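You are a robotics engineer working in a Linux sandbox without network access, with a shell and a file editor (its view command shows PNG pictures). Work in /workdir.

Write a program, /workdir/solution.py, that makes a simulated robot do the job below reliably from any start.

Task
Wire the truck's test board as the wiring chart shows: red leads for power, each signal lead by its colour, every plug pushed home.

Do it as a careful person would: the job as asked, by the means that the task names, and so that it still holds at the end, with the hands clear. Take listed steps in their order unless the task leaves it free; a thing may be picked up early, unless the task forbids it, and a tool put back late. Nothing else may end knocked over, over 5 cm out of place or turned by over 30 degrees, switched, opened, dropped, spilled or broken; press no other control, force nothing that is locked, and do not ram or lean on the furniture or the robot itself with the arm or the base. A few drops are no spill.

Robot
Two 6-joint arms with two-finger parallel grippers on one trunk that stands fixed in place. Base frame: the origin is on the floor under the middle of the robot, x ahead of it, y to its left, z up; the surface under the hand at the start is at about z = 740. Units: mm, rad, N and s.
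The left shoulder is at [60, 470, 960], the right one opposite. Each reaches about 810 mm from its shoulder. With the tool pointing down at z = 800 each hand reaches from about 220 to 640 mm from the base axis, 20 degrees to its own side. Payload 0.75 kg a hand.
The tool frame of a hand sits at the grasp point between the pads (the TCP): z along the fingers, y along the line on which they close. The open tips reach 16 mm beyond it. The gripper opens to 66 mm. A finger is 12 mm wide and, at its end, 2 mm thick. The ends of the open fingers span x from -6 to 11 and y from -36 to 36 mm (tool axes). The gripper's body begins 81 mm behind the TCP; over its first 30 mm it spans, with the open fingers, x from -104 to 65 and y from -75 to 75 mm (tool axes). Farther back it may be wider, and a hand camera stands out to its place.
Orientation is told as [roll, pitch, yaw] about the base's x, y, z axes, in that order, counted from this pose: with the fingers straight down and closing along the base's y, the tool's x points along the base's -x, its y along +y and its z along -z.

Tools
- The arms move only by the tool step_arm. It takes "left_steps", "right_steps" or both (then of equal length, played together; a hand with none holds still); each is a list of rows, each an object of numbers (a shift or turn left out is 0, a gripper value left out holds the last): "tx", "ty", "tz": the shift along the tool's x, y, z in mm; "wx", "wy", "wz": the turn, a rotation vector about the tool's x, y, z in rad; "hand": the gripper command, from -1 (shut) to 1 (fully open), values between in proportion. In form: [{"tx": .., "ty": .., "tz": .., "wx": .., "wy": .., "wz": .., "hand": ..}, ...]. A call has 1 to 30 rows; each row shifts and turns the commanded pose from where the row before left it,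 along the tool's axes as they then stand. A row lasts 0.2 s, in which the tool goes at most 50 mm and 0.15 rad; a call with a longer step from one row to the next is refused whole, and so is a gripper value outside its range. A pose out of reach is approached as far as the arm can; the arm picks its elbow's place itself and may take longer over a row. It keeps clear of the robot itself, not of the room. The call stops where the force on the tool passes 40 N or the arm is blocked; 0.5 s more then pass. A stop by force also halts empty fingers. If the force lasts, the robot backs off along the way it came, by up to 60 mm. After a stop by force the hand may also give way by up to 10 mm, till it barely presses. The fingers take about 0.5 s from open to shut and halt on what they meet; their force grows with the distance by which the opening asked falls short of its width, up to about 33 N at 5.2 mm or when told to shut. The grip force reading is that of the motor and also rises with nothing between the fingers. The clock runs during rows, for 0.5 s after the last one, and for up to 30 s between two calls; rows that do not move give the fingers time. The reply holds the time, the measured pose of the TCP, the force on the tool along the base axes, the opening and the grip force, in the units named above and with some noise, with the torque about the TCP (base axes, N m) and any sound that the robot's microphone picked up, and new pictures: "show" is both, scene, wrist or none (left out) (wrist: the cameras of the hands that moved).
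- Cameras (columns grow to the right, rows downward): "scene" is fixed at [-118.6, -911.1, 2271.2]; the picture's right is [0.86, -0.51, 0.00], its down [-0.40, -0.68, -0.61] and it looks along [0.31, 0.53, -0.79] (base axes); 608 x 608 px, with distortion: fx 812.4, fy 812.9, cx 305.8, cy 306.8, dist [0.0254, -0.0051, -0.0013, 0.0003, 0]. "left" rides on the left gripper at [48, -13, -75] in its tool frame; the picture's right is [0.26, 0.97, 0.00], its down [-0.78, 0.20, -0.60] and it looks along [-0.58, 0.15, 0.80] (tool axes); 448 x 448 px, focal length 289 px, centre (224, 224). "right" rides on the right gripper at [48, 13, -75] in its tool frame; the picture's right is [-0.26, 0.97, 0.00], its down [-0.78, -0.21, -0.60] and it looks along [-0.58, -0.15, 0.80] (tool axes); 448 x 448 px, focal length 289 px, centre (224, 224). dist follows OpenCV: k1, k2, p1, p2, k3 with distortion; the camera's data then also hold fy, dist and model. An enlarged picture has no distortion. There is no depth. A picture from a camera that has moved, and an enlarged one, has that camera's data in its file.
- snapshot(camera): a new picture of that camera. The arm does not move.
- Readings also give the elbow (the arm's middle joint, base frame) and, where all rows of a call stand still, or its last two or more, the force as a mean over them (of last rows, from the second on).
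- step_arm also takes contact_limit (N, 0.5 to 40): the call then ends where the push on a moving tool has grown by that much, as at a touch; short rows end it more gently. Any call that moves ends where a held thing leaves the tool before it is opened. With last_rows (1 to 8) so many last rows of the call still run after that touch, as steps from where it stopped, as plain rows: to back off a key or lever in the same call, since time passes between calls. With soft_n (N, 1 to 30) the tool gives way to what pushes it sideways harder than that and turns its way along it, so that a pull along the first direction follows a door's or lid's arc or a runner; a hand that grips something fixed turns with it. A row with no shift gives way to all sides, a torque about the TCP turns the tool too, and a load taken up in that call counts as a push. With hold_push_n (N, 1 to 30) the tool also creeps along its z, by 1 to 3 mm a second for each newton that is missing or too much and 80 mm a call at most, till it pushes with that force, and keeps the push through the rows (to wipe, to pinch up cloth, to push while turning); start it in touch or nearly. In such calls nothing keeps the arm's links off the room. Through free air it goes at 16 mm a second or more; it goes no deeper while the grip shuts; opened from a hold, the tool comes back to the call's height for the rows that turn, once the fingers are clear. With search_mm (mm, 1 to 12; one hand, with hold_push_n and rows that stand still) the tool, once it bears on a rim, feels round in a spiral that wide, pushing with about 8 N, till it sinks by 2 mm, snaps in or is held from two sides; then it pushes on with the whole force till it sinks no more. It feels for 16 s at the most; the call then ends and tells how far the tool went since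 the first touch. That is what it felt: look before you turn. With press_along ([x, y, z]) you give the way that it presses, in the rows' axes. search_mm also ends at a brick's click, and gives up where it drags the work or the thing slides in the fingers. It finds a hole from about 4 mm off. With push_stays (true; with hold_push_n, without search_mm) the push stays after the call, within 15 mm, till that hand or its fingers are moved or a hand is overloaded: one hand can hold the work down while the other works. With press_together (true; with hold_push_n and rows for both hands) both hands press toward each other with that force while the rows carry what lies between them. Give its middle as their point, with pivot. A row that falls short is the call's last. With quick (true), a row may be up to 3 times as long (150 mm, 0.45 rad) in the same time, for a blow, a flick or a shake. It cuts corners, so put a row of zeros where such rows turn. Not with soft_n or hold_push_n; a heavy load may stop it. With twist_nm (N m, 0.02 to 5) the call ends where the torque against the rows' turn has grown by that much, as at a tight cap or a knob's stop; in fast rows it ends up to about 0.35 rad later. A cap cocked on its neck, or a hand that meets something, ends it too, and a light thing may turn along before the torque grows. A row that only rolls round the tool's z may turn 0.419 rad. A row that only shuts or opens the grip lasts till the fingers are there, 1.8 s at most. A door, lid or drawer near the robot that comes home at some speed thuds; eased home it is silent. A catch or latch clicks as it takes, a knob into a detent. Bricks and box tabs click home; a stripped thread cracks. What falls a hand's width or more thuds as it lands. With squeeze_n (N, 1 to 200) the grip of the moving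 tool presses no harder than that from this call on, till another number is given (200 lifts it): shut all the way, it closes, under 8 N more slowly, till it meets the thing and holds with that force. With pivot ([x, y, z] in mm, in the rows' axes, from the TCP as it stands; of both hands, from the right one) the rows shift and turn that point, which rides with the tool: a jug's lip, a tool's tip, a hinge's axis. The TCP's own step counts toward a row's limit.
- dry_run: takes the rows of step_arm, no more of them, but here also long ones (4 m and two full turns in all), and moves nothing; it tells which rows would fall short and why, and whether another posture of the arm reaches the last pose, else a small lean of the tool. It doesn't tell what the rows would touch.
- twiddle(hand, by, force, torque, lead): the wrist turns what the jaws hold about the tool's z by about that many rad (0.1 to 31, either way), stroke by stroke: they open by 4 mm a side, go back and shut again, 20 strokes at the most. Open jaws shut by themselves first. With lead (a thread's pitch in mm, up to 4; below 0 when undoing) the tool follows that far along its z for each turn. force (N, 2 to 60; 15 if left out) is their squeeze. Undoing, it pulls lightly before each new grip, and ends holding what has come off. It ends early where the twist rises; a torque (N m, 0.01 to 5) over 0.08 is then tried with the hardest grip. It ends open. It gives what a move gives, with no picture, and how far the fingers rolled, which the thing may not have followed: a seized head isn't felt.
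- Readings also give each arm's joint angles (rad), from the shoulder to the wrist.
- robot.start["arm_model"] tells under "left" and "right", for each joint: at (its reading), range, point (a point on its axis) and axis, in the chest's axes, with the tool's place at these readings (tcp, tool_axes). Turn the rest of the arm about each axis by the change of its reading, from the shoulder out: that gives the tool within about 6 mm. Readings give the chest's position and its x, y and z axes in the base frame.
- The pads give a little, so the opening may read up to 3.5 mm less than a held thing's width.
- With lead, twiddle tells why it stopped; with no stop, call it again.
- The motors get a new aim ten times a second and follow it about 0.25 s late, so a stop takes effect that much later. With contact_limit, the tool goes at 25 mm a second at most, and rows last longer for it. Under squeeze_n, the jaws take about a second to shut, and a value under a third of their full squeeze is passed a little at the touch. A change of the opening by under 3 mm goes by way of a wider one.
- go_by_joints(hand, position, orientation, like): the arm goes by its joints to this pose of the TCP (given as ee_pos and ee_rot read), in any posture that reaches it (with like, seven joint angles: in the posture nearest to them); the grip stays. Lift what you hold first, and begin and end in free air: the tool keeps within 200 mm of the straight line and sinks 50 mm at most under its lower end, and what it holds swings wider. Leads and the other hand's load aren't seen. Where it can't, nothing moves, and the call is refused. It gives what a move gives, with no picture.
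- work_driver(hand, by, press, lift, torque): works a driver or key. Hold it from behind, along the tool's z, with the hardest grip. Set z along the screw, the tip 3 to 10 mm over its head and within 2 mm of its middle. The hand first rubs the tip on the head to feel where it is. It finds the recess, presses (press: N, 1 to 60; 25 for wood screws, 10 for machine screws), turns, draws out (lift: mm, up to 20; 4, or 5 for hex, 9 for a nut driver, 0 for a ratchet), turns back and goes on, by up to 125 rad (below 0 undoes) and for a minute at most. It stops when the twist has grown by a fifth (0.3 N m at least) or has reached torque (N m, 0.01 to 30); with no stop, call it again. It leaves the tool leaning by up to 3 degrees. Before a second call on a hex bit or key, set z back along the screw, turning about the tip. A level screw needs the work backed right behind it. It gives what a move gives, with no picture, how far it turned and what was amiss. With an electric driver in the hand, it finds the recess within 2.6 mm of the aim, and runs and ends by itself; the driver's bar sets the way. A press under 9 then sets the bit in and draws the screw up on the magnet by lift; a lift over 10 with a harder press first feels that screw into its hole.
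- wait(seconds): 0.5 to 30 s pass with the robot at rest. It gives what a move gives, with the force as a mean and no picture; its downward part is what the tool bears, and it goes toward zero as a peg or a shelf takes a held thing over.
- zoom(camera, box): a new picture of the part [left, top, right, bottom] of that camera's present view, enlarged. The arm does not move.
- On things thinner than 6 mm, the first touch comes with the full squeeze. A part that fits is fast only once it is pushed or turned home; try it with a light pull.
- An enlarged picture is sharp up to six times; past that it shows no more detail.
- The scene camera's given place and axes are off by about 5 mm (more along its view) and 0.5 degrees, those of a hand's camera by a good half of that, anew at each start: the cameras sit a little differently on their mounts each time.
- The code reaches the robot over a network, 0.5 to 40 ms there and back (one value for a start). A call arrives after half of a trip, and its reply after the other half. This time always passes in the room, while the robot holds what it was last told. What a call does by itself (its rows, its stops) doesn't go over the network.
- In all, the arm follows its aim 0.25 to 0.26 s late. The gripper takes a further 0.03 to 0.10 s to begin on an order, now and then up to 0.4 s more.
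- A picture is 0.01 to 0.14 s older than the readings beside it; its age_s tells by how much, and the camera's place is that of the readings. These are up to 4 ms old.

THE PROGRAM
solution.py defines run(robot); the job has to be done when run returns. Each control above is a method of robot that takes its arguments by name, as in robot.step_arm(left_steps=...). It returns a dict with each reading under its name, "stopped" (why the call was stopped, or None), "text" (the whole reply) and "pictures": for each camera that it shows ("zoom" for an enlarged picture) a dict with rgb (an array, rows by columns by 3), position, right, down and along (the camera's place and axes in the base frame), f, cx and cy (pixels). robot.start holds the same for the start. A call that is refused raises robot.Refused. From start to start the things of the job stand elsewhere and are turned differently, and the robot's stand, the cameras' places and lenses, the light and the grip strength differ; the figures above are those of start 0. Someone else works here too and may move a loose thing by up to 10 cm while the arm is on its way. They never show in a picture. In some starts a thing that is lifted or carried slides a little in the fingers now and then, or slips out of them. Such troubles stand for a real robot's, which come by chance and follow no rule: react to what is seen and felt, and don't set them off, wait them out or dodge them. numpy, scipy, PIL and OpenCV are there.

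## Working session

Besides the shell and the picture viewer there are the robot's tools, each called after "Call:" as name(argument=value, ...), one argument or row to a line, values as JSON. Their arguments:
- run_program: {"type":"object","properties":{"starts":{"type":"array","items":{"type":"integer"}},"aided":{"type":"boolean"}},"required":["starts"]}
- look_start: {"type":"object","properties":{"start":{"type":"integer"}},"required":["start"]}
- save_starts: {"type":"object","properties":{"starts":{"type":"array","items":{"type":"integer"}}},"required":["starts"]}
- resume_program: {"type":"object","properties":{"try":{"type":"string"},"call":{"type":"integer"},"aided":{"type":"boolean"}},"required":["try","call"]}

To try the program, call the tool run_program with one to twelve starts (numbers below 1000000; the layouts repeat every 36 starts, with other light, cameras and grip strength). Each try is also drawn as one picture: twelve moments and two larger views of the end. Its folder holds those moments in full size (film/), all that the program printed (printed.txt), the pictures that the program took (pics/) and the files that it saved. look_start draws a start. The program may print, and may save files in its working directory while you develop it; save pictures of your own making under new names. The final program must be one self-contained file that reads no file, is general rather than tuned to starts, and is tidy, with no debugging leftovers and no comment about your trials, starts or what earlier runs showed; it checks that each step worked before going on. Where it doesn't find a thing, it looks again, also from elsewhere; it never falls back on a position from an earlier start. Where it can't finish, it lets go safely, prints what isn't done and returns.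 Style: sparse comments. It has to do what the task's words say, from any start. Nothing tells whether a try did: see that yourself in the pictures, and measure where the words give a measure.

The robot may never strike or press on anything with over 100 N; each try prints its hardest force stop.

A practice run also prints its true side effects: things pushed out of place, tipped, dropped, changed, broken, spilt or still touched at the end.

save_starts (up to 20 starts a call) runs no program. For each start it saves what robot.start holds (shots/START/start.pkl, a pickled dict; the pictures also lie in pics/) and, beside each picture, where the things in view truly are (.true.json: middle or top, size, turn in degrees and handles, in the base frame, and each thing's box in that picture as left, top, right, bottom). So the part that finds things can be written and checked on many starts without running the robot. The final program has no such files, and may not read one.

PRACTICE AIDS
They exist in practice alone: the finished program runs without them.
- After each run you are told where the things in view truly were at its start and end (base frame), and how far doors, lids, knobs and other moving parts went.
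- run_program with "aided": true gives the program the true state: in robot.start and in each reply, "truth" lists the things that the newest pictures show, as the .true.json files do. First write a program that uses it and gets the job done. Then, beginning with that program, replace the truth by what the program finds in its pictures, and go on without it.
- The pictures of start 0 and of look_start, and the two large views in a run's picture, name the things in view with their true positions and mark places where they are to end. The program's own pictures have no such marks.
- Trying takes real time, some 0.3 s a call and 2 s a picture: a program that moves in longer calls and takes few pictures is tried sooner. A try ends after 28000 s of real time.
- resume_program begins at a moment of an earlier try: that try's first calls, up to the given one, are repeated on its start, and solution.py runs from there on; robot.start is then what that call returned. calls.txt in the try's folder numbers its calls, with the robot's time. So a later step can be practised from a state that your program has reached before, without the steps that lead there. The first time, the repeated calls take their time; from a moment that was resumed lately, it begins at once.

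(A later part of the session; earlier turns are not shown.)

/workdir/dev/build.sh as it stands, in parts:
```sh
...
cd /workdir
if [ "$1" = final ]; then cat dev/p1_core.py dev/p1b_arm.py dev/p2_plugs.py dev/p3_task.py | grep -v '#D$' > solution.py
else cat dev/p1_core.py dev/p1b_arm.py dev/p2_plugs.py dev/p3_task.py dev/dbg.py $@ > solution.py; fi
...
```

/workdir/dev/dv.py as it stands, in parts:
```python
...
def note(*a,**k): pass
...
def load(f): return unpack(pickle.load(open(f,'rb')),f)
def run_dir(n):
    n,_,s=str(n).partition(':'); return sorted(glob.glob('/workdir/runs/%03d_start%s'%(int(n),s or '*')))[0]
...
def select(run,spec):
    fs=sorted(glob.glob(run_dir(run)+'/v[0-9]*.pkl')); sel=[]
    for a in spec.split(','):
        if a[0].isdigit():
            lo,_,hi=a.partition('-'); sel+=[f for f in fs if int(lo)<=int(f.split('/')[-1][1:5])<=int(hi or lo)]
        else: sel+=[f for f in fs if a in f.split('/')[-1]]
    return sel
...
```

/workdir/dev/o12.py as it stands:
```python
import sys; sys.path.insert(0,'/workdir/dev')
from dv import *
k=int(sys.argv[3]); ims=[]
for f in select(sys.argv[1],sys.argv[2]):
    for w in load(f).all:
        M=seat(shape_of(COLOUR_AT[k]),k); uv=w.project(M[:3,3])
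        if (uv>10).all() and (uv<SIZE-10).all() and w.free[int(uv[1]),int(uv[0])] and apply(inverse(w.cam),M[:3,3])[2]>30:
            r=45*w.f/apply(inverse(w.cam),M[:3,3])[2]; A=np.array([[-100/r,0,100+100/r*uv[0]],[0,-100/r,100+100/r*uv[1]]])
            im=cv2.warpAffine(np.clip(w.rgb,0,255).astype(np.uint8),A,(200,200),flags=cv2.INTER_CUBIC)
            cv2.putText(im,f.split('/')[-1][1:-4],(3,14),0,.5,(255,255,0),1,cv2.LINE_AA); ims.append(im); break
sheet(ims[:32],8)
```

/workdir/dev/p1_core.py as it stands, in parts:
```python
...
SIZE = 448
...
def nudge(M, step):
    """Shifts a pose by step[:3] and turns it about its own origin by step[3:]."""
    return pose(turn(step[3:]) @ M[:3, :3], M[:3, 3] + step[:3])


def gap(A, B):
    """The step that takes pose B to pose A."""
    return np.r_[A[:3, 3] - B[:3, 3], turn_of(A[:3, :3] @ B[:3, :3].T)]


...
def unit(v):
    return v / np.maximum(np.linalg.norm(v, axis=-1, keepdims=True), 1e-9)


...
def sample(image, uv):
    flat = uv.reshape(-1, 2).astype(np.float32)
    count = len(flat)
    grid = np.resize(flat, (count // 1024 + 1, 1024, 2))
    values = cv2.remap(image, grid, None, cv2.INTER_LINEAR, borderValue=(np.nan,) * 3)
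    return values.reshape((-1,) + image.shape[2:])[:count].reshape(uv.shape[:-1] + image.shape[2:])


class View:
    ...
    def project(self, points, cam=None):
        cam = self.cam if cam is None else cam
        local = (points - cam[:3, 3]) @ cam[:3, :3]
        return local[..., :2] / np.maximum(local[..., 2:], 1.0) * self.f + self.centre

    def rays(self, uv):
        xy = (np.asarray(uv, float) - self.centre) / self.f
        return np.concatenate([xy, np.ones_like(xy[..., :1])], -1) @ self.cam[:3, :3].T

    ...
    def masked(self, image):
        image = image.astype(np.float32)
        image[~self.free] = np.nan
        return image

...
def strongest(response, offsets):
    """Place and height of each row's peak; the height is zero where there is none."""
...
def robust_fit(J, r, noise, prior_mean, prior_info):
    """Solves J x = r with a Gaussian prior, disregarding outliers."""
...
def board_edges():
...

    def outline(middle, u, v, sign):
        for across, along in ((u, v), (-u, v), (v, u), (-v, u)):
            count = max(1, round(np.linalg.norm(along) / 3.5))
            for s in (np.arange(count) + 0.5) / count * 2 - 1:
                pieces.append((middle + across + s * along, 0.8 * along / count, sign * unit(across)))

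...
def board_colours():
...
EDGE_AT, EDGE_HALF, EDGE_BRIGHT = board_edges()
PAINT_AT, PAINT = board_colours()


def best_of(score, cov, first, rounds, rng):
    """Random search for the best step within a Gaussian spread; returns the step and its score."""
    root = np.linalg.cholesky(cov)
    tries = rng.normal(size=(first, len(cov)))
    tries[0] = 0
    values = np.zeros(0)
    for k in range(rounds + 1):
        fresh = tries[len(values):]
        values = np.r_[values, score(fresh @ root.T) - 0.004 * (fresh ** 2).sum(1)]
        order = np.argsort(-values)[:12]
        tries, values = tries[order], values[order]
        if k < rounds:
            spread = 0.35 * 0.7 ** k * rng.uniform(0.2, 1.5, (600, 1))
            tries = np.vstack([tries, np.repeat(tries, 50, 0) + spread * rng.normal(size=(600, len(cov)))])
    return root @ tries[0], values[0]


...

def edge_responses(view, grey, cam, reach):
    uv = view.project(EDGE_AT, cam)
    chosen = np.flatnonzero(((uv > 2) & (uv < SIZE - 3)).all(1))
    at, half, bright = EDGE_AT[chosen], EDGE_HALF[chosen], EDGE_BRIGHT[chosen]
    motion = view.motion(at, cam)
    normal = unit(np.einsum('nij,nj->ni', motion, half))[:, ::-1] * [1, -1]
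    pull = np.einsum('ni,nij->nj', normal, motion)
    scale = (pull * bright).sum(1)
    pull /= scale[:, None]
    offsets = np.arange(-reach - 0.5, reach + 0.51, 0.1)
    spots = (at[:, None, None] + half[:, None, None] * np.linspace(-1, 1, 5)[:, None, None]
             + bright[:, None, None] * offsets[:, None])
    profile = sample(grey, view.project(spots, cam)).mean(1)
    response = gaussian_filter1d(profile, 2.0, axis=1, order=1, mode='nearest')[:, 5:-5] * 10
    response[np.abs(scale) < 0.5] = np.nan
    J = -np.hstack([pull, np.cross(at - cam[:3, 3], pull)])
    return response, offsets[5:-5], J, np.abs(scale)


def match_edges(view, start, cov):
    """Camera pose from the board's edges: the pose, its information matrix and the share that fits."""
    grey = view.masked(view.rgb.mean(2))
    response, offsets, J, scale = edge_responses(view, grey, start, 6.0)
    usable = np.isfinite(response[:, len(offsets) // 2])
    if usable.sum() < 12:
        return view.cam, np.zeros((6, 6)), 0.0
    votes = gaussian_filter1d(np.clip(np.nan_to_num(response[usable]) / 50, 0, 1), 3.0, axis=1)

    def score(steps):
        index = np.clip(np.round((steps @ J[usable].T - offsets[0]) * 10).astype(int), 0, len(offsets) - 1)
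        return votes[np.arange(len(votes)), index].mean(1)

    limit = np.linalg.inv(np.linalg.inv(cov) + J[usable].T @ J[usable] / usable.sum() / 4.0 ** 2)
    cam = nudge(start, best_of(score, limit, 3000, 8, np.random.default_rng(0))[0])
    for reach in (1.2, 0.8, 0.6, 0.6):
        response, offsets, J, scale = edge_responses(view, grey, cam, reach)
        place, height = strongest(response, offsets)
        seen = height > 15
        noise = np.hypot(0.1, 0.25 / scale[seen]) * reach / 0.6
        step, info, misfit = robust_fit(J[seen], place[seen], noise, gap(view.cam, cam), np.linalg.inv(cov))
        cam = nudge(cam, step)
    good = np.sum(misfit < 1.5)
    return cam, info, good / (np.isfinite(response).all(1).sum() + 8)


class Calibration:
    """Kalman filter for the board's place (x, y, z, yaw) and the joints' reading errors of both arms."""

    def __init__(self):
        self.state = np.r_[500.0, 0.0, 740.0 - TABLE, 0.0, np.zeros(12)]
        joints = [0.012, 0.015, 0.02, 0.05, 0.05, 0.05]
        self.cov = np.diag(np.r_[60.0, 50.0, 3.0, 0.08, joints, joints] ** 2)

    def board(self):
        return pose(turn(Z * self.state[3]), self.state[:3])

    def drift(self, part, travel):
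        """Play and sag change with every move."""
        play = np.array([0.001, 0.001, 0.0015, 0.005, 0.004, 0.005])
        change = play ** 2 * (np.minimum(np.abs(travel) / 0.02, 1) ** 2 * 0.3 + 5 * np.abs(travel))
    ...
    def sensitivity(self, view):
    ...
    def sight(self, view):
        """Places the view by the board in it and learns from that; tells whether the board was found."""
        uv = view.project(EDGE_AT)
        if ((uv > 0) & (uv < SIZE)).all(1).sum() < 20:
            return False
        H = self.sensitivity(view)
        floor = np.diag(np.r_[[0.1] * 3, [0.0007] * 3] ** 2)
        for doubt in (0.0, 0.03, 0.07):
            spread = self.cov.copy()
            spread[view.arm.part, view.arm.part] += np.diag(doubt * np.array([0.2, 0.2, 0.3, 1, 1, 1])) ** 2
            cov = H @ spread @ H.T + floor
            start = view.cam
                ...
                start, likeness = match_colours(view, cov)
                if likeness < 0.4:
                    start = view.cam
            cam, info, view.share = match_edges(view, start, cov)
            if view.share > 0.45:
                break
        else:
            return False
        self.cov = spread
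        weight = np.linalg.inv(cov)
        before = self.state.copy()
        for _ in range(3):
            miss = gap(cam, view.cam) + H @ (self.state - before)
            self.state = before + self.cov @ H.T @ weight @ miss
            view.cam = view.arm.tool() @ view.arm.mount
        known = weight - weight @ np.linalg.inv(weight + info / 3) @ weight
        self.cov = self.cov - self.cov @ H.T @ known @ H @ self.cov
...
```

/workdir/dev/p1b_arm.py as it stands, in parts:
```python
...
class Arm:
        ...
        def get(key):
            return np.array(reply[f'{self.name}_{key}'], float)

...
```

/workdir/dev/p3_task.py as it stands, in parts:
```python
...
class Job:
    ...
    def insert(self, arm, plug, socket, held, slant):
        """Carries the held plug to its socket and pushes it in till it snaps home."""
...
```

View /workdir/out/m.png

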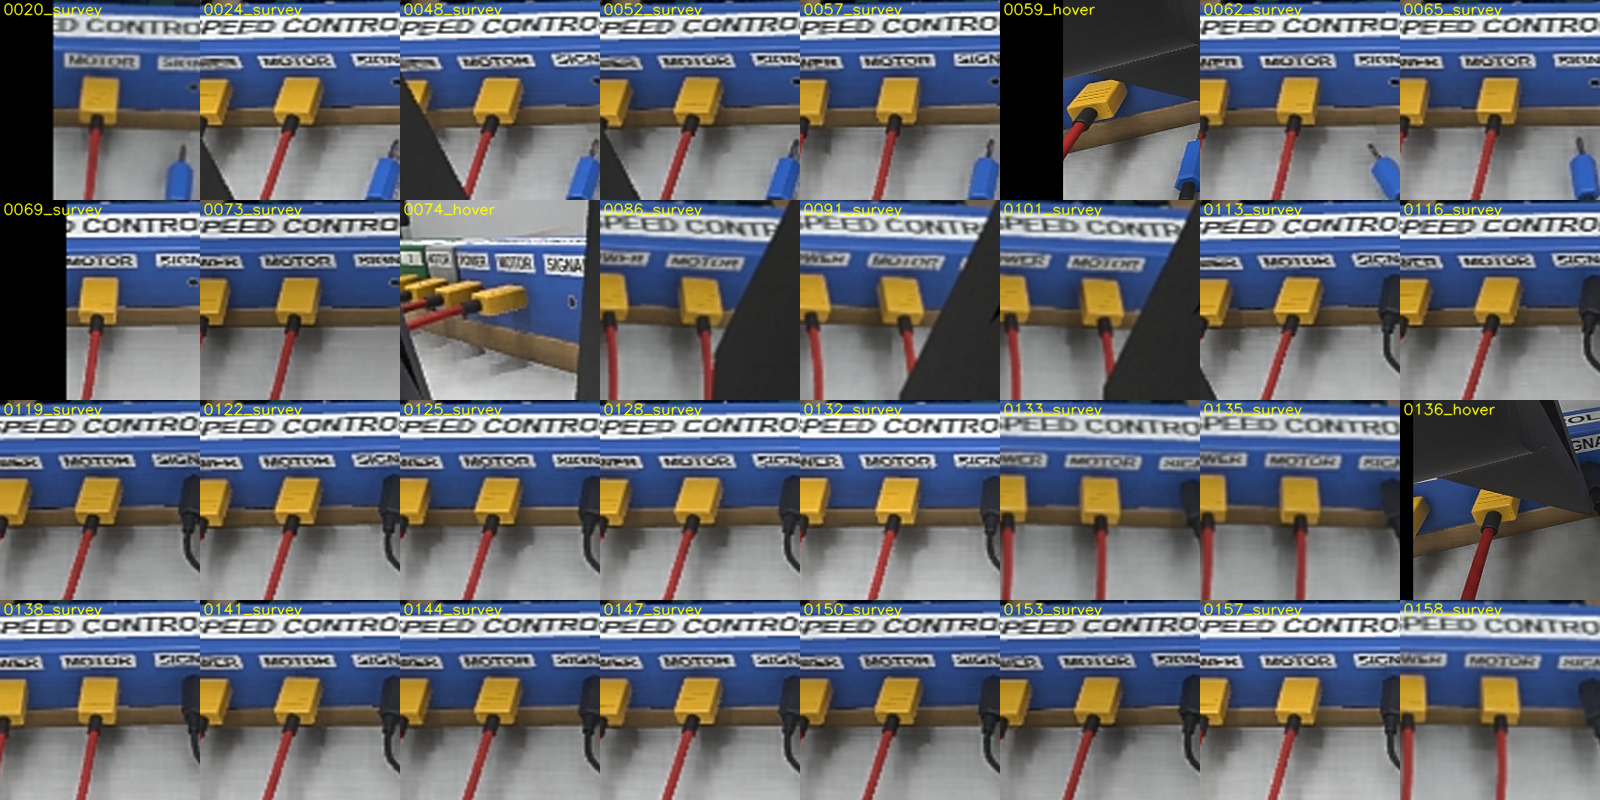

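```bash
cd /workdir && python3 dev/n.py 17:1 423 452 full | grep -v "pairs\|survey"; python3 dev/o12.py 17:1 60-170 9
```

```text
== 017_start1
423 v60 PLAN yellow 9 [-84 -56.9] 60 deg cost 1.4 right lean 25 [0 0 0]
428 v61 hover [-85.2 -55.8 -29.2] [-3.8 2.8 61.8]
430 v62 close 0.71 [-86 -56.7 -27.6] [-2.3 3.1 61.9]
431 v62 down [0.4 -0.2 0.7] [-1.6 -1.5 1.1]
438 v63 held 0.92 [2.7 0 13.8] [1.1 0 -1.3] [0.4 3.8 -0.6] 14.8
438 v63 front (True, True) [-13.9 -2.6 -3.9] crowd 0.0
441 v63 pre [-4.5 -1.4 -6.1]
443 v63 try [0.4 0.3 0.5] [-4.5 -4.6 0 ]
444 v63 push 3 [1.5 0.5 0.3] [-6.8 -4.2 -1.1]
445 v63 push 6 [3.2 0.7 0.3] [-9.2 -1.2 -3.5]
446 v63 push 9 [4.7 0.8 0.2] [-15.7 -6 -2.3]
446 v63 push 12 [7.4 0.7 0.1] [-13.5 -2.4 -6 ] snap
449 v63 HOME 9
```

View /workdir/out/m.png

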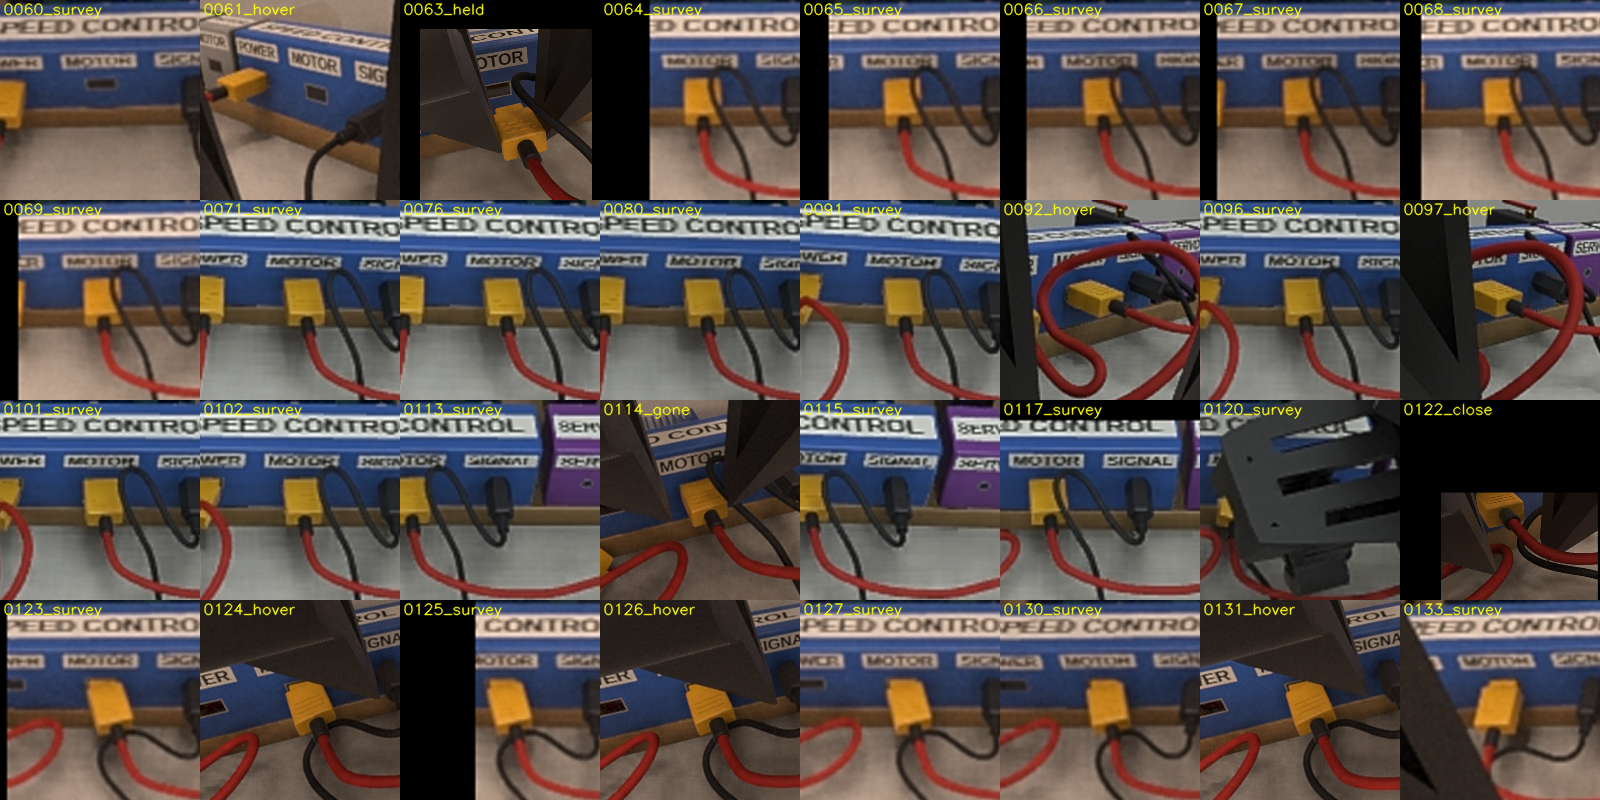

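```bash
cd /workdir && cp -r dev /workdir/dev_bak_017 && python3 - <<'E'
import re
p='dev/p1_core.py'; s=open(p).read()
s=s.replace('''    def outline(middle, u, v, sign):
        for across, along in ((u, v), (-u, v), (v, u), (-v, u)):
            count = max(1, round(np.linalg.norm(along) / 3.5))''','''    def outline(middle, u, v, sign):
        for across, along in ((u, v), (-u, v), (v, u), (-v, u)):
            count = max(2, round(np.linalg.norm(along) / (3.5 if sign < 0 else 2)))''')
a=s.index('def best_of'); b=s.index('def edge_responses')
s=s[:a]+'''def best_of(score, cov, first, brood):
    """Random search for the best step within a Gaussian spread; returns the step and its score."""
    root, rng = np.linalg.cholesky(cov), np.random.default_rng(0)
    tries = rng.normal(size=(first, len(cov))) * rng.uniform(0.7, 1.8, (first, 1))
    tries[0] = 0
    values = np.zeros(0)
    for k in range(9):
        fresh = tries[len(values):]
        values = np.r_[values, score(fresh @ root.T) - 0.003 * (fresh ** 2).sum(1)]
        order = np.argsort(-values)[:12]
        spread = 0.35 * 0.7 ** k * rng.uniform(0.2, 1.5, (12 * brood, 1))
        children = np.repeat(tries[order], brood, 0) + spread * rng.normal(size=(12 * brood, len(cov)))
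        tries, values = np.vstack([tries[order], children]), values[order]
    return root @ tries[0], values[0]


def match_colours(view, cov, doubt):
    """Rough camera pose from the row of coloured housings."""
    scale = view.f / np.linalg.norm(view.cam[[0, 2], 3])
    image = view.masked(cv2.GaussianBlur(view.rgb, (0, 0), 2.5 * scale))
    near = view.frames(PAINT_AT, 2 * doubt * scale)
    points, paint = (PAINT_AT[near] - view.cam[:3, 3]).astype(np.float32), PAINT[near]

    def score(steps):
        out = []
        for part in np.array_split(steps, len(steps) // 500 + 1):
            R = (Rotation.from_rotvec(part[:, 3:]).as_matrix() @ view.cam[:3, :3]).astype(np.float32)
            local = (points - part[:, None, :3].astype(np.float32)) @ R
            seen = sample(image, local[..., :2] / np.maximum(local[..., 2:], 1) * view.f + view.centre)
            valid = np.isfinite(seen[..., 0]).astype(np.float32)
            seen = np.nan_to_num(seen)
            count = valid.sum(1)[:, None] + 1e-3
            mean_seen, mean_paint = np.ones(len(points), np.float32) @ seen / count, valid @ paint / count
            flat = seen.reshape(len(part), -1)
            both = flat @ paint.ravel() - (count * mean_seen * mean_paint).sum(1)
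            own = np.einsum('ij,ij->i', flat, flat) - (count * mean_seen ** 2).sum(1)
            model = valid @ (paint ** 2).sum(1) - (count * mean_paint ** 2).sum(1)
            out.append(both / np.sqrt(np.abs(own * model) + 1) * (count / (count + 25))[:, 0])
        return np.concatenate(out)

    step, likeness = best_of(score, cov, *((20000, 50) if doubt > 50 else (int(60 * doubt), 5)))
    return nudge(view.cam, step) if likeness > 0.4 else view.cam


'''+s[b:]
s=s.replace('''    uv = view.project(EDGE_AT, cam)
    chosen = np.flatnonzero(((uv > 2) & (uv < SIZE - 3)).all(1))
''','''    chosen = view.frames(EDGE_AT, -3, cam)
''')
s=s.replace("    return response, offsets[5:-5], J, np.abs(scale)\n","    return response, offsets[5:-5], J, np.abs(scale), np.abs(bright[:, 1]) > 0.6\n")
a=s.index('def match_edges'); b=s.index('class Calibration')
s=s[:a]+'''def match_edges(view, start, cov):
    """Camera pose and its information matrix from the board's edges, or None if too few of them fit."""
    grey = view.masked(view.rgb.mean(2))
    response, offsets, J, _, upright = edge_responses(view, grey, start, 6.0)
    usable = np.isfinite(response[:, len(offsets) // 2])
    if usable.sum() < 8:
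        return None
    votes = gaussian_filter1d(np.clip(np.nan_to_num(response[usable]) / 50, 0, 1), 3.0, axis=1)
    votes *= 1 + upright[usable, None]

    def score(steps):
        index = np.clip(np.round((steps @ J[usable].T - offsets[0]) * 10).astype(int), 0, len(offsets) - 1)
        return votes[np.arange(len(votes)), index].mean(1)

    limit = np.linalg.inv(np.linalg.inv(cov) + J[usable].T @ J[usable] / usable.sum() / 2.5 ** 2)
    cam = nudge(start, best_of(score, limit, 2500, 30)[0])
    for reach in (1.2, 0.8, 0.6, 0.6):
        response, offsets, J, scale, upright = edge_responses(view, grey, cam, reach)
        place, height = strongest(response, offsets)
        seen = height > 15
        noise = np.hypot(0.1, 0.25 / scale[seen]) * reach / 0.6
        step, info, misfit = robust_fit(J[seen], place[seen], noise, gap(view.cam, cam), np.linalg.inv(cov))
        cam = nudge(cam, step)
    visible, good = np.isfinite(response).all(1), misfit < 1.5
    view.share = '%d/%d,%d/%d' % (good.sum(), visible.sum(), (good & upright[seen]).sum(), (visible & upright).sum())  #D
    if good.sum() < 0.45 * visible.sum() + 2.5 or (good & upright[seen]).sum() < 0.27 * (visible & upright).sum():
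        return None
    return cam, info


def match_board(view, cov):
    middle = np.median(EDGE_AT[view.frames(EDGE_AT)], axis=0) - view.cam[:3, 3]
    across = np.cross(np.eye(3), unit(middle))
    moves = np.hstack([across, np.cross(middle, across)])
    doubt = np.sqrt(np.trace(moves @ cov @ moves.T))
    view.doubt = doubt  #D
    return match_edges(view, match_colours(view, cov, doubt) if doubt > 4.5 else view.cam, cov)


'''+s[b:]
a=s.index('        uv = view.project(EDGE_AT)\n        if ((uv > 0)'); b=s.index('        self.cov = spread')
s=s[:a]+'''        if view.frames(EDGE_AT).sum() < 20:
            return False
        H = self.sensitivity(view)
        floor = np.diag(np.r_[[0.1] * 3, [0.0007] * 3] ** 2)
        for doubt in (0.0, 0.025, 0.06):
            spread = self.cov.copy()
            spread[view.arm.part, view.arm.part] += np.diag(doubt * np.array([0.2, 0.2, 0.3, 1, 1, 1])) ** 2
            cov = H @ spread @ H.T + floor
            match = match_board(view, cov)
            if match:
                break
        else:
            note('  sight failed', view.f // 1, getattr(view, 'share', ''))  #D
            return False
        cam, info = match
        view.prior = view.cam, cov  #D
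        note('  sight', view.f // 1, doubt, '%.1f' % view.doubt, view.share, 'chi %.1f' % np.sqrt(gap(cam, view.cam) @ np.linalg.solve(cov, gap(cam, view.cam))))  #D
'''+s[b:]
s=s.replace('''    def rays(self, uv):''','''    def frames(self, points, margin=0, cam=None):
        """Tells which points lie within the picture, widened by a margin."""
        return (np.abs(self.project(points, cam) - SIZE / 2) < SIZE / 2 + margin).all(-1)

    def rays(self, uv):''')
open(p,'w').write(s)
E
cat > dev/o13.py <<'E'
import sys,time; sys.path.insert(0,'/workdir/dev')
from dv import *
rng=np.random.default_rng(1); res=collections.Counter(); T=[]
k=float(sys.argv[1]); tag=sys.argv[2]
for run in sys.argv[3:]:
  for f in select(run,tag)[::2]:
    v=load(f)
    for w in v.all:
        if w.frames(EDGE_AT).sum()<20: continue
        tight=np.diag(np.r_[[.3]*3,[.001]*3]**2); m=match_edges(w,w.cam,tight)
        if not m: res['noref']+=1; print(f[-16:],'noref',getattr(w,'share','')); continue
        true=m[0]; P=np.median(EDGE_AT[w.frames(EDGE_AT)],axis=0)[None]
        sd=np.r_[[1.5]*3,[.008]*3]*(1 if tag=='survey' else .7); cov=np.diag(sd**2)
        for _ in range(2):
            w.cam=nudge(true,k*sd*rng.normal(size=6)); t=time.time()
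            for g in (1,3,7):
                m=match_board(w,cov*g*g)
                if m: break
            T.append(time.time()-t)
            if not m: res['fail']+=1; print(f[-16:],'fail',w.share); continue
            e=np.linalg.norm(w.project(P,m[0])-w.project(P,true))/w.f*np.linalg.norm(P-true[:3,3])
            res['ok%d'%g if e<1 else 'WRONG']+=1
            if e>=1: print(f[-16:],'err %.1f'%e,w.share,g)
print(res,np.mean(T))
E
python3 dev/o13.py 1.8 survey 17:0 17:1 | tail -30
```

```text
v0069_survey.pkl err 14.6 123/243,18/62 1
v0157_survey.pkl err 17.8 120/231,19/70 1
v0001_survey.pkl noref 50/121,8/44
v0001_survey.pkl noref 93/205,4/62
v0003_survey.pkl noref 126/228,14/68
v0003_survey.pkl noref 79/169,4/46
v0008_survey.pkl noref 110/236,9/64
v0008_survey.pkl err 17.3 124/147,33/36 3
v0008_survey.pkl err 17.3 121/147,34/36 3
v0031_survey.pkl noref 40/90,4/32
v0031_survey.pkl noref 97/198,6/60
v0039_survey.pkl noref 84/156,4/45
v0039_survey.pkl noref 112/192,7/54
v0080_survey.pkl err 12.5 121/227,21/66 1
v0115_survey.pkl noref 125/221,16/66
v0120_survey.pkl noref 69/232,11/65
v0120_survey.pkl noref 81/150,6/40
Counter({'ok1': 171, 'ok3': 15, 'noref': 12, 'WRONG': 5, 'ok7': 1}) 0.10149960840741794
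```

```bash
cd /workdir && cat > dev/o14.py <<'E'
import sys,time; sys.path.insert(0,'/workdir/dev')
from dv import *
S=collections.defaultdict(list); Q=[]
for run in sys.argv[2:]:
  for f in select(run,sys.argv[1]):
    for w in load(f).all:
        if w.frames(EDGE_AT).sum()<20: continue
        m=match_edges(w,w.cam,np.diag(np.r_[[.3]*3,[.001]*3]**2))
        if not hasattr(w,'share'): continue
        a,b,c,d=map(int,w.share.replace(',','/').split('/')); Q.append((a/b,c/max(d,1),b,d))
        if not m: print(f[-22:],w.share); continue
        cam=m[0]; ch=np.flatnonzero(w.frames(EDGE_AT,-3,cam))
        r,o,J,sc,up=edge_responses(w,w.masked(w.rgb.mean(2)),cam,.6); p,h=strongest(r,o); vis=np.isfinite(r).all(1)
        for i in np.flatnonzero(vis):
            x,y,z=EDGE_AT[ch[i]]; kind=('top' if x>1 else 'label' if z>8 else 'hole' if y>0 else 'hex')+('-lat' if up[i] else '')+('' if x<1 and z<8 else 'L' if y>0 else 'R')
            S[kind].append((h[i]>15 and abs(p[i])<1.5*np.hypot(.1,.25/sc[i]),h[i],p[i] if h[i]>15 else np.nan))
for k in sorted(S): a=np.array(S[k],float); print(k,len(a),'good %.2f h %.0f p %.2f sd %.2f'%(a[:,0].mean(),np.median(a[:,1]),np.nanmedian(a[:,2]),np.nanstd(a[:,2])))
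Q=np.array(Q); print(np.percentile(Q,[2,10,25,50,90],axis=0))
E
python3 dev/o14.py survey 17:0 ; python3 dev/o14.py hover 17:0 17:1;  python3 dev/o14.py held 17:0
```

```text
tart0/v0109_survey.pkl 44/102,6/36
tart0/v0109_survey.pkl 119/221,11/63
hex 608 good 0.24 h 1 p -0.33 sd 0.24
hex-lat 1212 good 0.26 h 0 p -0.31 sd 0.17
hole 1858 good 0.23 h 0 p -0.13 sd 0.31
hole-lat 1249 good 0.28 h 0 p -0.15 sd 0.25
label-latL 1166 good 0.88 h 60 p -0.10 sd 0.21
label-latR 1174 good 0.95 h 91 p -0.08 sd 0.23
labelL 2810 good 0.85 h 39 p -0.13 sd 0.30
labelR 2948 good 0.84 h 69 p -0.13 sd 0.30
top-latL 538 good 0.87 h 65 p -0.10 sd 0.18
top-latR 520 good 0.98 h 100 p -0.11 sd 0.18
topL 3229 good 0.92 h 58 p -0.05 sd 0.31
topR 3276 good 0.91 h 95 p -0.04 sd 0.32
[[  0.57   0.4   87.04  29.04]
 [  0.65   0.47 118.4   37.  ]
 [  0.68   0.54 148.    40.  ]
 [  0.73   0.6  195.    53.  ]
 [  0.85   0.83 236.7   68.  ]]
start0/v0114_hover.pkl 22/46,4/19
start0/v0117_hover.pkl 24/48,5/21
start0/v0120_hover.pkl 22/44,3/18
start0/v0123_hover.pkl 16/45,1/18
start0/v0126_hover.pkl 18/43,2/17
start0/v0129_hover.pkl 13/31,1/10
start0/v0142_hover.pkl 23/47,4/20
start0/v0145_hover.pkl 23/47,5/21
start0/v0148_hover.pkl 20/35,3/12
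start0/v0151_hover.pkl 25/42,3/14
start0/v0154_hover.pkl 24/50,6/23
start1/v0092_hover.pkl 20/78,1/30
start1/v0097_hover.pkl 24/71,3/24
start1/v0103_hover.pkl 34/76,4/28
hex 137 good 0.39 h 6 p -0.18 sd 0.16
hex-lat 267 good 0.46 h 18 p -0.08 sd 0.16
hole 325 good 0.69 h 48 p -0.04 sd 0.14
hole-lat 208 good 0.70 h 52 p -0.05 sd 0.11
label-latL 128 good 0.95 h 73 p -0.02 sd 0.13
label-latR 138 good 0.97 h 94 p -0.03 sd 0.12
labelL 344 good 0.97 h 74 p -0.05 sd 0.13
labelR 360 good 0.95 h 94 p -0.05 sd 0.12
top-latL 50 good 0.84 h 57 p -0.05 sd 0.17
top-latR 50 good 0.96 h 74 p -0.03 sd 0.11
topL 149 good 0.99 h 42 p -0.04 sd 0.13
topR 235 good 1.00 h 46 p -0.09 sd 0.17
[[ 0.34  0.06 26.6   6.8 ]
 [ 0.48  0.17 33.   12.  ]
 [ 0.6   0.36 39.   14.  ]
 [ 0.77  0.67 47.   18.  ]
 [ 1.    1.   75.   26.  ]]
_start0/v0076_held.pkl 6/9,1/3
hex 15 good 1.00 h 111 p 0.06 sd 0.02
hex-lat 32 good 0.72 h 110 p 0.14 sd 0.05
hole 67 good 0.94 h 95 p 0.09 sd 0.04
hole-lat 32 good 0.94 h 94 p 0.04 sd 0.08
label-latL 5 good 1.00 h 105 p 0.03 sd 0.01
label-latR 2 good 1.00 h 114 p 0.04 sd 0.01
labelL 62 good 1.00 h 106 p 0.03 sd 0.03
labelR 36 good 1.00 h 162 p 0.05 sd 0.03
top-latL 4 good 1.00 h 59 p 0.06 sd 0.00
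top-latR 1 good 1.00 h 108 p 0.03 sd 0.00
topL 42 good 1.00 h 58 p 0.02 sd 0.08
topR 28 good 1.00 h 110 p -0.01 sd 0.08
[[ 0.74  0.4   8.42  2.  ]
 [ 0.85  0.5  10.    2.  ]
 [ 0.9   0.75 11.25  3.  ]
 [ 0.98  1.   15.    4.  ]
 [ 1.    1.   21.    4.  ]]
```

```bash
cd /workdir && python3 - <<'E'
p='dev/p1_core.py'; s=open(p).read()
s=s.replace("PAINT_AT, PAINT = board_colours()","EDGE_UPRIGHT, EDGE_OF_HOLE = np.abs(EDGE_BRIGHT[:, 1]) > 0.6, EDGE_AT[:, 2] < 8\nPAINT_AT, PAINT = board_colours()")
s=s.replace("    response[np.abs(scale) < 0.5] = np.nan\n","    response[np.abs(scale) < np.where(EDGE_OF_HOLE[chosen], 1.5, 0.5)] = np.nan\n")
s=s.replace("np.abs(scale), np.abs(bright[:, 1]) > 0.6\n","np.abs(scale), chosen\n")
s=s.replace("response, offsets, J, _, upright = edge","response, offsets, J, _, chosen = edge").replace("votes *= 1 + upright[usable, None]","votes *= 1 + EDGE_UPRIGHT[chosen][usable, None]")
s=s.replace("response, offsets, J, scale, upright = edge","response, offsets, J, scale, chosen = edge")
a=s.index("    visible, good = np.isfinite"); b=s.index("def match_board")
s=s[:a]+'''    judged, good = np.isfinite(response).all(1), seen.copy()
    good[seen] = misfit < 1.5
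    if (judged & ~EDGE_OF_HOLE[chosen]).sum() > 10:
        judged &= ~EDGE_OF_HOLE[chosen]
    upright = judged & EDGE_UPRIGHT[chosen]
    view.share = '%d/%d,%d/%d' % (good[judged].sum(), judged.sum(), good[upright].sum(), upright.sum())  #D
    if good[judged].sum() < 0.55 * judged.sum() + 1.5 or good[upright].sum() < 0.6 * upright.sum() - 1:
        return None
    return cam, info


'''+s[b:]
open(p,'w').write(s)
E
python3 dev/o13.py 1.8 survey 17:0 17:1 | tail -30;python3 dev/o13.py 1.8 hover 17:0 17:1 | tail -30;  python3 dev/o13.py 1.5 held 17:0 17:1 | tail -30
```

```text
v0001_survey.pkl noref 53/97,7/28
v0001_survey.pkl noref 87/169,4/38
v0003_survey.pkl noref 122/180,13/44
v0003_survey.pkl noref 77/125,4/28
v0008_survey.pkl noref 115/176,9/38
v0008_survey.pkl noref 69/95,8/20
v0031_survey.pkl noref 42/72,4/20
v0031_survey.pkl noref 98/162,5/36
v0039_survey.pkl noref 104/157,4/30
v0115_survey.pkl noref 114/173,9/42
v0120_survey.pkl noref 70/174,13/39
v0120_survey.pkl noref 79/110,6/24
Counter({'ok1': 171, 'ok3': 20, 'noref': 12, 'ok7': 1}) 0.10130761563777924
/v0038_hover.pkl noref 
/v0087_hover.pkl noref 
/v0096_hover.pkl noref 
/v0092_hover.pkl noref 18/46,1/14
/v0103_hover.pkl noref 32/50,4/14
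/v0126_hover.pkl err 1.4 14/18,3/3 1
Counter({'ok1': 48, 'ok3': 7, 'noref': 5, 'WRONG': 1}) 0.038529817547116964
0/v0108_held.pkl fail 12/12,2/2
1/v0034_held.pkl fail 8/8,2/2
1/v0042_held.pkl noref 
1/v0085_held.pkl noref 10/16,2/2
1/v0089_held.pkl err 7.3 10/15,2/2 1
1/v0111_held.pkl noref 10/16,1/4
Counter({'ok1': 29, 'ok7': 3, 'noref': 3, 'ok3': 3, 'fail': 2, 'WRONG': 1}) 0.03454240372306422
```

```bash
cd /workdir && python3 dev/n.py 17:1 735 776 full | cut -c1-200| grep -v pairs; python3 - <<'E'
import sys; sys.path.insert(0,'/workdir/dev')
from dv import *
start,log,moves=pickle.load(open(run_dir('17:1')+'/log.pkl','rb'))
for n,kw,r,dt in log:
    if 742<r['clock']<766 and n=='step_arm': print(r['clock'],[k for k in kw],r['left_ee_pos'],r['right_ee_pos'],r['stopped'])
for run in ('17:0',):
    start,log,moves=pickle.load(open(run_dir(run)+'/log.pkl','rb'))
    E=[];prev=None
    for ex,before,goal,aim,q,way,state in moves:
        if ex: E.append(q-goal)
    E=np.array(E)*1000; print(len(E),np.percentile(np.abs(E),[50,90,98,100],axis=0)); print(state*1000)
E
```

```text
== 017_start1
737 v115 survey 103 2 yel(-158,7,120|0.0) yel(-70,97,-50|0.3) yel(-12,123,-20|5.0) yel(-10,245,80|5.0) bla(-10,21,180|2.7)
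737 v115 PLAN yellow 0 [-158 6.7] 120 deg cost 13.4 left lean 15 [-120 96.7 31.5]
742 v116 GONE
746 v116 EMPTY 14 0.0
746 v117 survey 10 2 yel(-70,80,-50|0.2) yel(-162,-12,120|0.3) yel(-12,106,-20|6.3) bla(-10,4,180|2.2)
746 v117 PLAN black 10 [-10 4.3] 180 deg cost 21.3 right lean 25 [-90 -55.7 -63 ]
755 v118 hover [-21.8 2.2 -27.3] [-15.7 6.7 -169.2]
757 v119 close 0.00 [-21.8 2.2 -27.3] [-15.7 6.7 -169.2]
758 v119 STOP right stopped in row 6 (right hand): the force on the tool passed its limit at 40 N (the readings are from after the stop); the commanded pose is now the measured one [] [0.8 0.8 1.2 -0.
761 v119 EMPTY 3 0.0
761 v120 survey 160 1 yel(-68,80,-50|0.4) yel(-12,104,-20|4.0) yel(-206,472,40|1.4) yel(-10,226,80|5.5) yel(-220,458,70|3.0) bla(-14,40,180|13.2)
761 v120 PLAN black 10 [-14 40] 180 deg cost 29.2 right lean 35 [-135 25 -63]
770 v121 hover [-25.9 25.3 -27 ] [7 2.3 163.2]
772 v122 close 0.20 [-24.6 23 -23.8] [14.6 18.4 170.6]
775 v123 survey 14 2 yel(-70,56,-50|0.2) yel(-166,-34,120|0.0) yel(-14,90,-10|4.3) yel(-10,204,70|4.4) bla(-10,-20,180|3.6)
775 v123 PLAN black 10 [-10 -20.3] 180 deg cost 22.8 right lean 25 [-105 -5.3 -63 ]Traceback (most recent call last):
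  File "<stdin>", line 5, in <module>
KeyError: 'clock'
```

```bash
cd /workdir && python3 - <<'E'
import sys; sys.path.insert(0,'/workdir/dev')
from dv import *
start,log,moves=pickle.load(open(run_dir('17:1')+'/log.pkl','rb'))
for n,kw,r,dt in log:
    if n=='step_arm' and 745<r['clock']<766: print(r['clock'],[(k,len(v)) for k,v in kw.items()],r['left_ee_pos'],r['right_ee_pos'],r['right_ee_rot'],r['right_contact_force'],r['right_wrist_torque'],r['right_joint angles'],r['right_elbow'],bool(r['stopped']))
for run in ('17:0',):
    start,log,moves=pickle.load(open(run_dir(run)+'/log.pkl','rb'))
    E=[];prev=None
    for ex,before,goal,aim,q,way,state in moves:
        if ex: E.append(q-goal)
    E=np.array(E)*1000; print(len(E),np.percentile(np.abs(E),[50,90,98,100],axis=0)); print(state*1000)
E
ls shots/1/ shots/1/pics; python3 -c "
import json;d=json.load(open('/workdir/shots/1/pics/000_scene.true.json'));print([ (t.get('name') or t.get('kind'),t.get('middle')) for t in (d if isinstance(d,list) else d['things'])][:60])" | cut -c1-1500
```

```text
745.7 [('left_steps', 12)] [205.1, -31.4, 1092.8] [291.9, -454.4, 1016.6] [0.061, 0.012, -0.033] [1.2, -0.2, 0.5] [-0.03, -0.06, 0.0] [0.016, -0.401, 0.0, 2.119, 0.061, 1.436, 0.04] [-2.9, -471.0, 1259.0] False
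750.3 [('left_steps', 12)] [298.9, 331.7, 1017.6] [291.7, -454.4, 1016.6] [0.061, 0.012, -0.033] [0.5, 0.5, 0.0] [-0.05, -0.01, -0.02] [0.016, -0.403, 0.0, 2.119, 0.061, 1.436, 0.04] [-2.9, -471.0, 1259.0] False
754.8 [('right_steps', 20)] [298.6, 331.9, 1017.4] [503.4, -64.2, 803.2] [0.021, -0.395, -0.058] [-0.3, -0.4, 0.5] [-0.02, 0.09, -0.02] [0.836, 0.887, 0.0, 1.08, -0.363, 0.935, 1.072] [241.1, -268.9, 1103.0] False
756.8 [('right_steps', 7)] [298.5, 332.0, 1017.3] [501.5, -65.1, 774.9] [0.019, -0.391, 0.145] [-5.0, -2.9, 6.6] [-0.04, 0.09, 0.06] [0.815, 0.894, 0.0, 1.169, -0.319, 0.78, 0.86] [246.0, -272.8, 1102.1] False
758.5 [('right_steps', 16)] [298.5, 332.1, 1017.2] [480.8, -83.8, 796.5] [-0.063, -0.272, 0.23] [-0.6, -0.5, -0.1] [-0.07, 0.05, -0.05] [0.813, 0.831, 0.0, 1.189, -0.25, 0.944, 0.719] [240.1, -279.9, 1118.0] True
761.2 [('left_steps', 11)] [212.0, 88.6, 1127.1] [481.4, -82.9, 797.2] [-0.061, -0.276, 0.23] [-0.5, -1.2, 0.1] [-0.04, 0.04, -0.02] [0.813, 0.831, 0.0, 1.187, -0.25, 0.941, 0.719] [240.1, -279.9, 1118.0] False
131 [[ 2.64  1.98  2.97  5.92  3.6   6.13]
 [ 5.86  6.12  8.22 16.    9.04 16.5 ]
 [ 7.66  7.93 11.93 26.56 12.23 29.95]
 [19.16  9.76 15.13 38.69 16.13 37.4 ]]
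[[ -2.16   1.85]
 [-14.74  12.5 ]
 [  2.49   5.35]
 [  3.24   0.75]
 [  0.95   3.2 ]
 [ -5.48   2.33]]
shots/1/:
pics
start.pkl

shots/1/pics:
000_left.json
000_left.png
000_left.true.json
000_right.json
000_right.png
000_right.true.json
000_scene.json
000_scene.png
000_scene.true.json
[('red power lead', None), ('power plug', None), ('power plug', None), ('red power lead', None), ('power plug', None), ('power plug', None), ('red power lead', None), ('power plug', None), ('power plug', None), ('red power lead', None), ('power plug', None), ('power plug', None), ('red power lead', None), ('power plug', None), ('power plug', None), ('black signal lead', None)]
```

```bash
cd /workdir && python3 - <<'E'
import sys; sys.path.insert(0,'/workdir/dev')
from dv import *
np.set_printoptions(precision=0)
start,log,moves=pickle.load(open(run_dir('17:1')+'/log.pkl','rb'))
idx=[i for i,m in enumerate(moves) if m[0]]
big=[i for i in idx if np.abs(moves[i][4]-moves[i][2])[1]>.02]
for i in [i for i in idx if big[0]-8<=i<=big[0]+55]:
    ex,before,goal,aim,q,way,state=moves[i]; print(i,(q-goal)*1000,way,state[:,0]*1000,state[:,1]*1000)
E
```

```text
Traceback (most recent call last):
  File "<stdin>", line 7, in <module>
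IndexError: list index out of range
```

```bash
cd /workdir && python3 - <<'E'
import sys; sys.path.insert(0,'/workdir/dev')
from dv import *
np.set_printoptions(precision=0)
start,log,moves=pickle.load(open(run_dir('17:1')+'/log.pkl','rb'))
idx=[i for i,m in enumerate(moves) if m[0]]
big=[i for i in idx if np.abs(moves[i][4]-moves[i][2]).max()>.04]
print(big)
for i in [i for i in idx if big[-1]-22<=i<=big[-1]+20]:
    ex,before,goal,aim,q,way,state=moves[i]; print(i,(q-goal)*1000,way,state[:,0]*1000,state[:,1]*1000)
E
```

```text
[197]
175 [15.  4. -5.  1. -0. -8.] [-1.  1. -1.  1.  1. -1.] [-23. -21.  33. -14. -20.  10.] [ 2. 11.  5.  2.  2.  4.]
176 [22. -3.  5.  4. -0.  5.] [-1.  1. -1.  1.  1. -1.] [-27. -24.  36. -14. -19.  15.] [ 2. 11.  5.  2.  2.  4.]
178 [ 14.   7. -12.   3.   7.  -9.] [-1.  1. -1.  1.  1. -1.] [-30. -22.  34. -16. -19.  12.] [ 2. 11.  5.  2.  2.  4.]
179 [-30. -15.  17. -35. -13.  34.] [ 1.  1. -1.  1. -1. -1.] [-33. -26.  39. -18. -23.  18.] [ 2. 11.  5.  2.  2.  4.]
183 [-27.  -7.  11. -20.   3.  23.] [-1.  1.  1.  1. -1. -1.] [-29. -20.  32.  -2. -13.   5.] [ 3. 11.  5.  2.  1.  4.]
184 [-19.  -0.   4. -11.   1.  20.] [ 1.  1. -1.  1. -1. -1.] [-23. -13.  24.  16. -16.  -8.] [ 2. 11.  5.  2.  1.  4.]
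189 [-20.   0.   7.   3.  -3.   8.] [-1.  1.  1.  1. -1. -1.] [-20. -13.  21.  23. -17. -18.] [ 3. 11.  5.  2.  1.  4.]
190 [-10.  -2.  -2.   3.   4.  -5.] [ 1.  1. -1. -1. -1.  1.] [-15. -13.  15.  21. -14. -25.] [ 3. 11.  5.  2.  1.  4.]
197 [-12. -19.  25.  45. -14. -36.] [-1.  1.  1.  1. -1. -1.] [-11. -12.  16.  19. -17. -22.] [ 4. 11.  5.  2.  1.  4.]
198 [  0. -13.  20.  12.  -5.  -3.] [ 1.  1. -1. -1. -1.  1.] [-5. -5.  8.  1. -4. -9.] [ 4. 11.  5.  2.  1.  4.]
201 [ 6. -6.  9.  7.  2. -4.] [-1.  1. -1.  1.  1. -1.] [-6. -0.  2. -6. -0. -7.] [ 3. 11.  6.  3.  1.  4.]
202 [ 8.  1. -0.  3. -1. -3.] [-1.  1. -1.  1.  1. -1.] [-11.   5.  -5. -12.  -2.  -4.] [ 4. 11.  6.  2.  1.  4.]
204 [ -1.   6.   2. -10. -10.  -5.] [-1.  1. -1.  1.  1. -1.] [-14.   4.  -5. -13.  -1.  -2.] [ 4. 11.  6.  2.  1.  4.]
205 [ 2.  1. -8.  2.  5. -3.] [-1.  1. -1.  1.  1. -1.] [-13.   1.  -6.  -7.   5.   1.] [ 4. 11.  6.  2.  1.  4.]
207 [-3.  2.  8. -7. -9.  4.] [-1.  1. -1.  1.  1. -1.] [-15.   0.  -2.  -8.   2.   3.] [ 4. 11.  6.  2.  1.  4.]
208 [ 2. -7.  5. -4. -3.  2.] [-1.  1. -1.  1.  1. -1.] [-13.  -1.  -6.  -4.   7.   0.] [ 4. 11.  6.  2.  1.  4.]
210 [-3.  7. -3.  3.  3. -2.] [-1.  1. -1.  1.  1. -1.] [-14.   3.  -8.  -2.   9.  -0.] [ 4. 11.  6.  2.  1.  4.]
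211 [ 2. -7.  2. -3.  1.  2.] [-1.  1. -1.  1.  1. -1.] [-12.  -1.  -6.  -4.   7.   1.] [ 4. 11.  6.  2.  1.  4.]
213 [-2.  9. -1. -9.  2. 10.] [-1.  1. -1.  1.  1. -1.] [-13.   2.  -8.  -2.   7.  -1.] [ 4. 11.  6.  2.  1.  4.]
214 [-18.  -7.   0.  25.   7. -30.] [-1.  1.  1.  1. -1. -1.] [-12.  -2.  -7.   3.   6.  -6.] [ 4. 11.  6.  2.  1.  4.]
```

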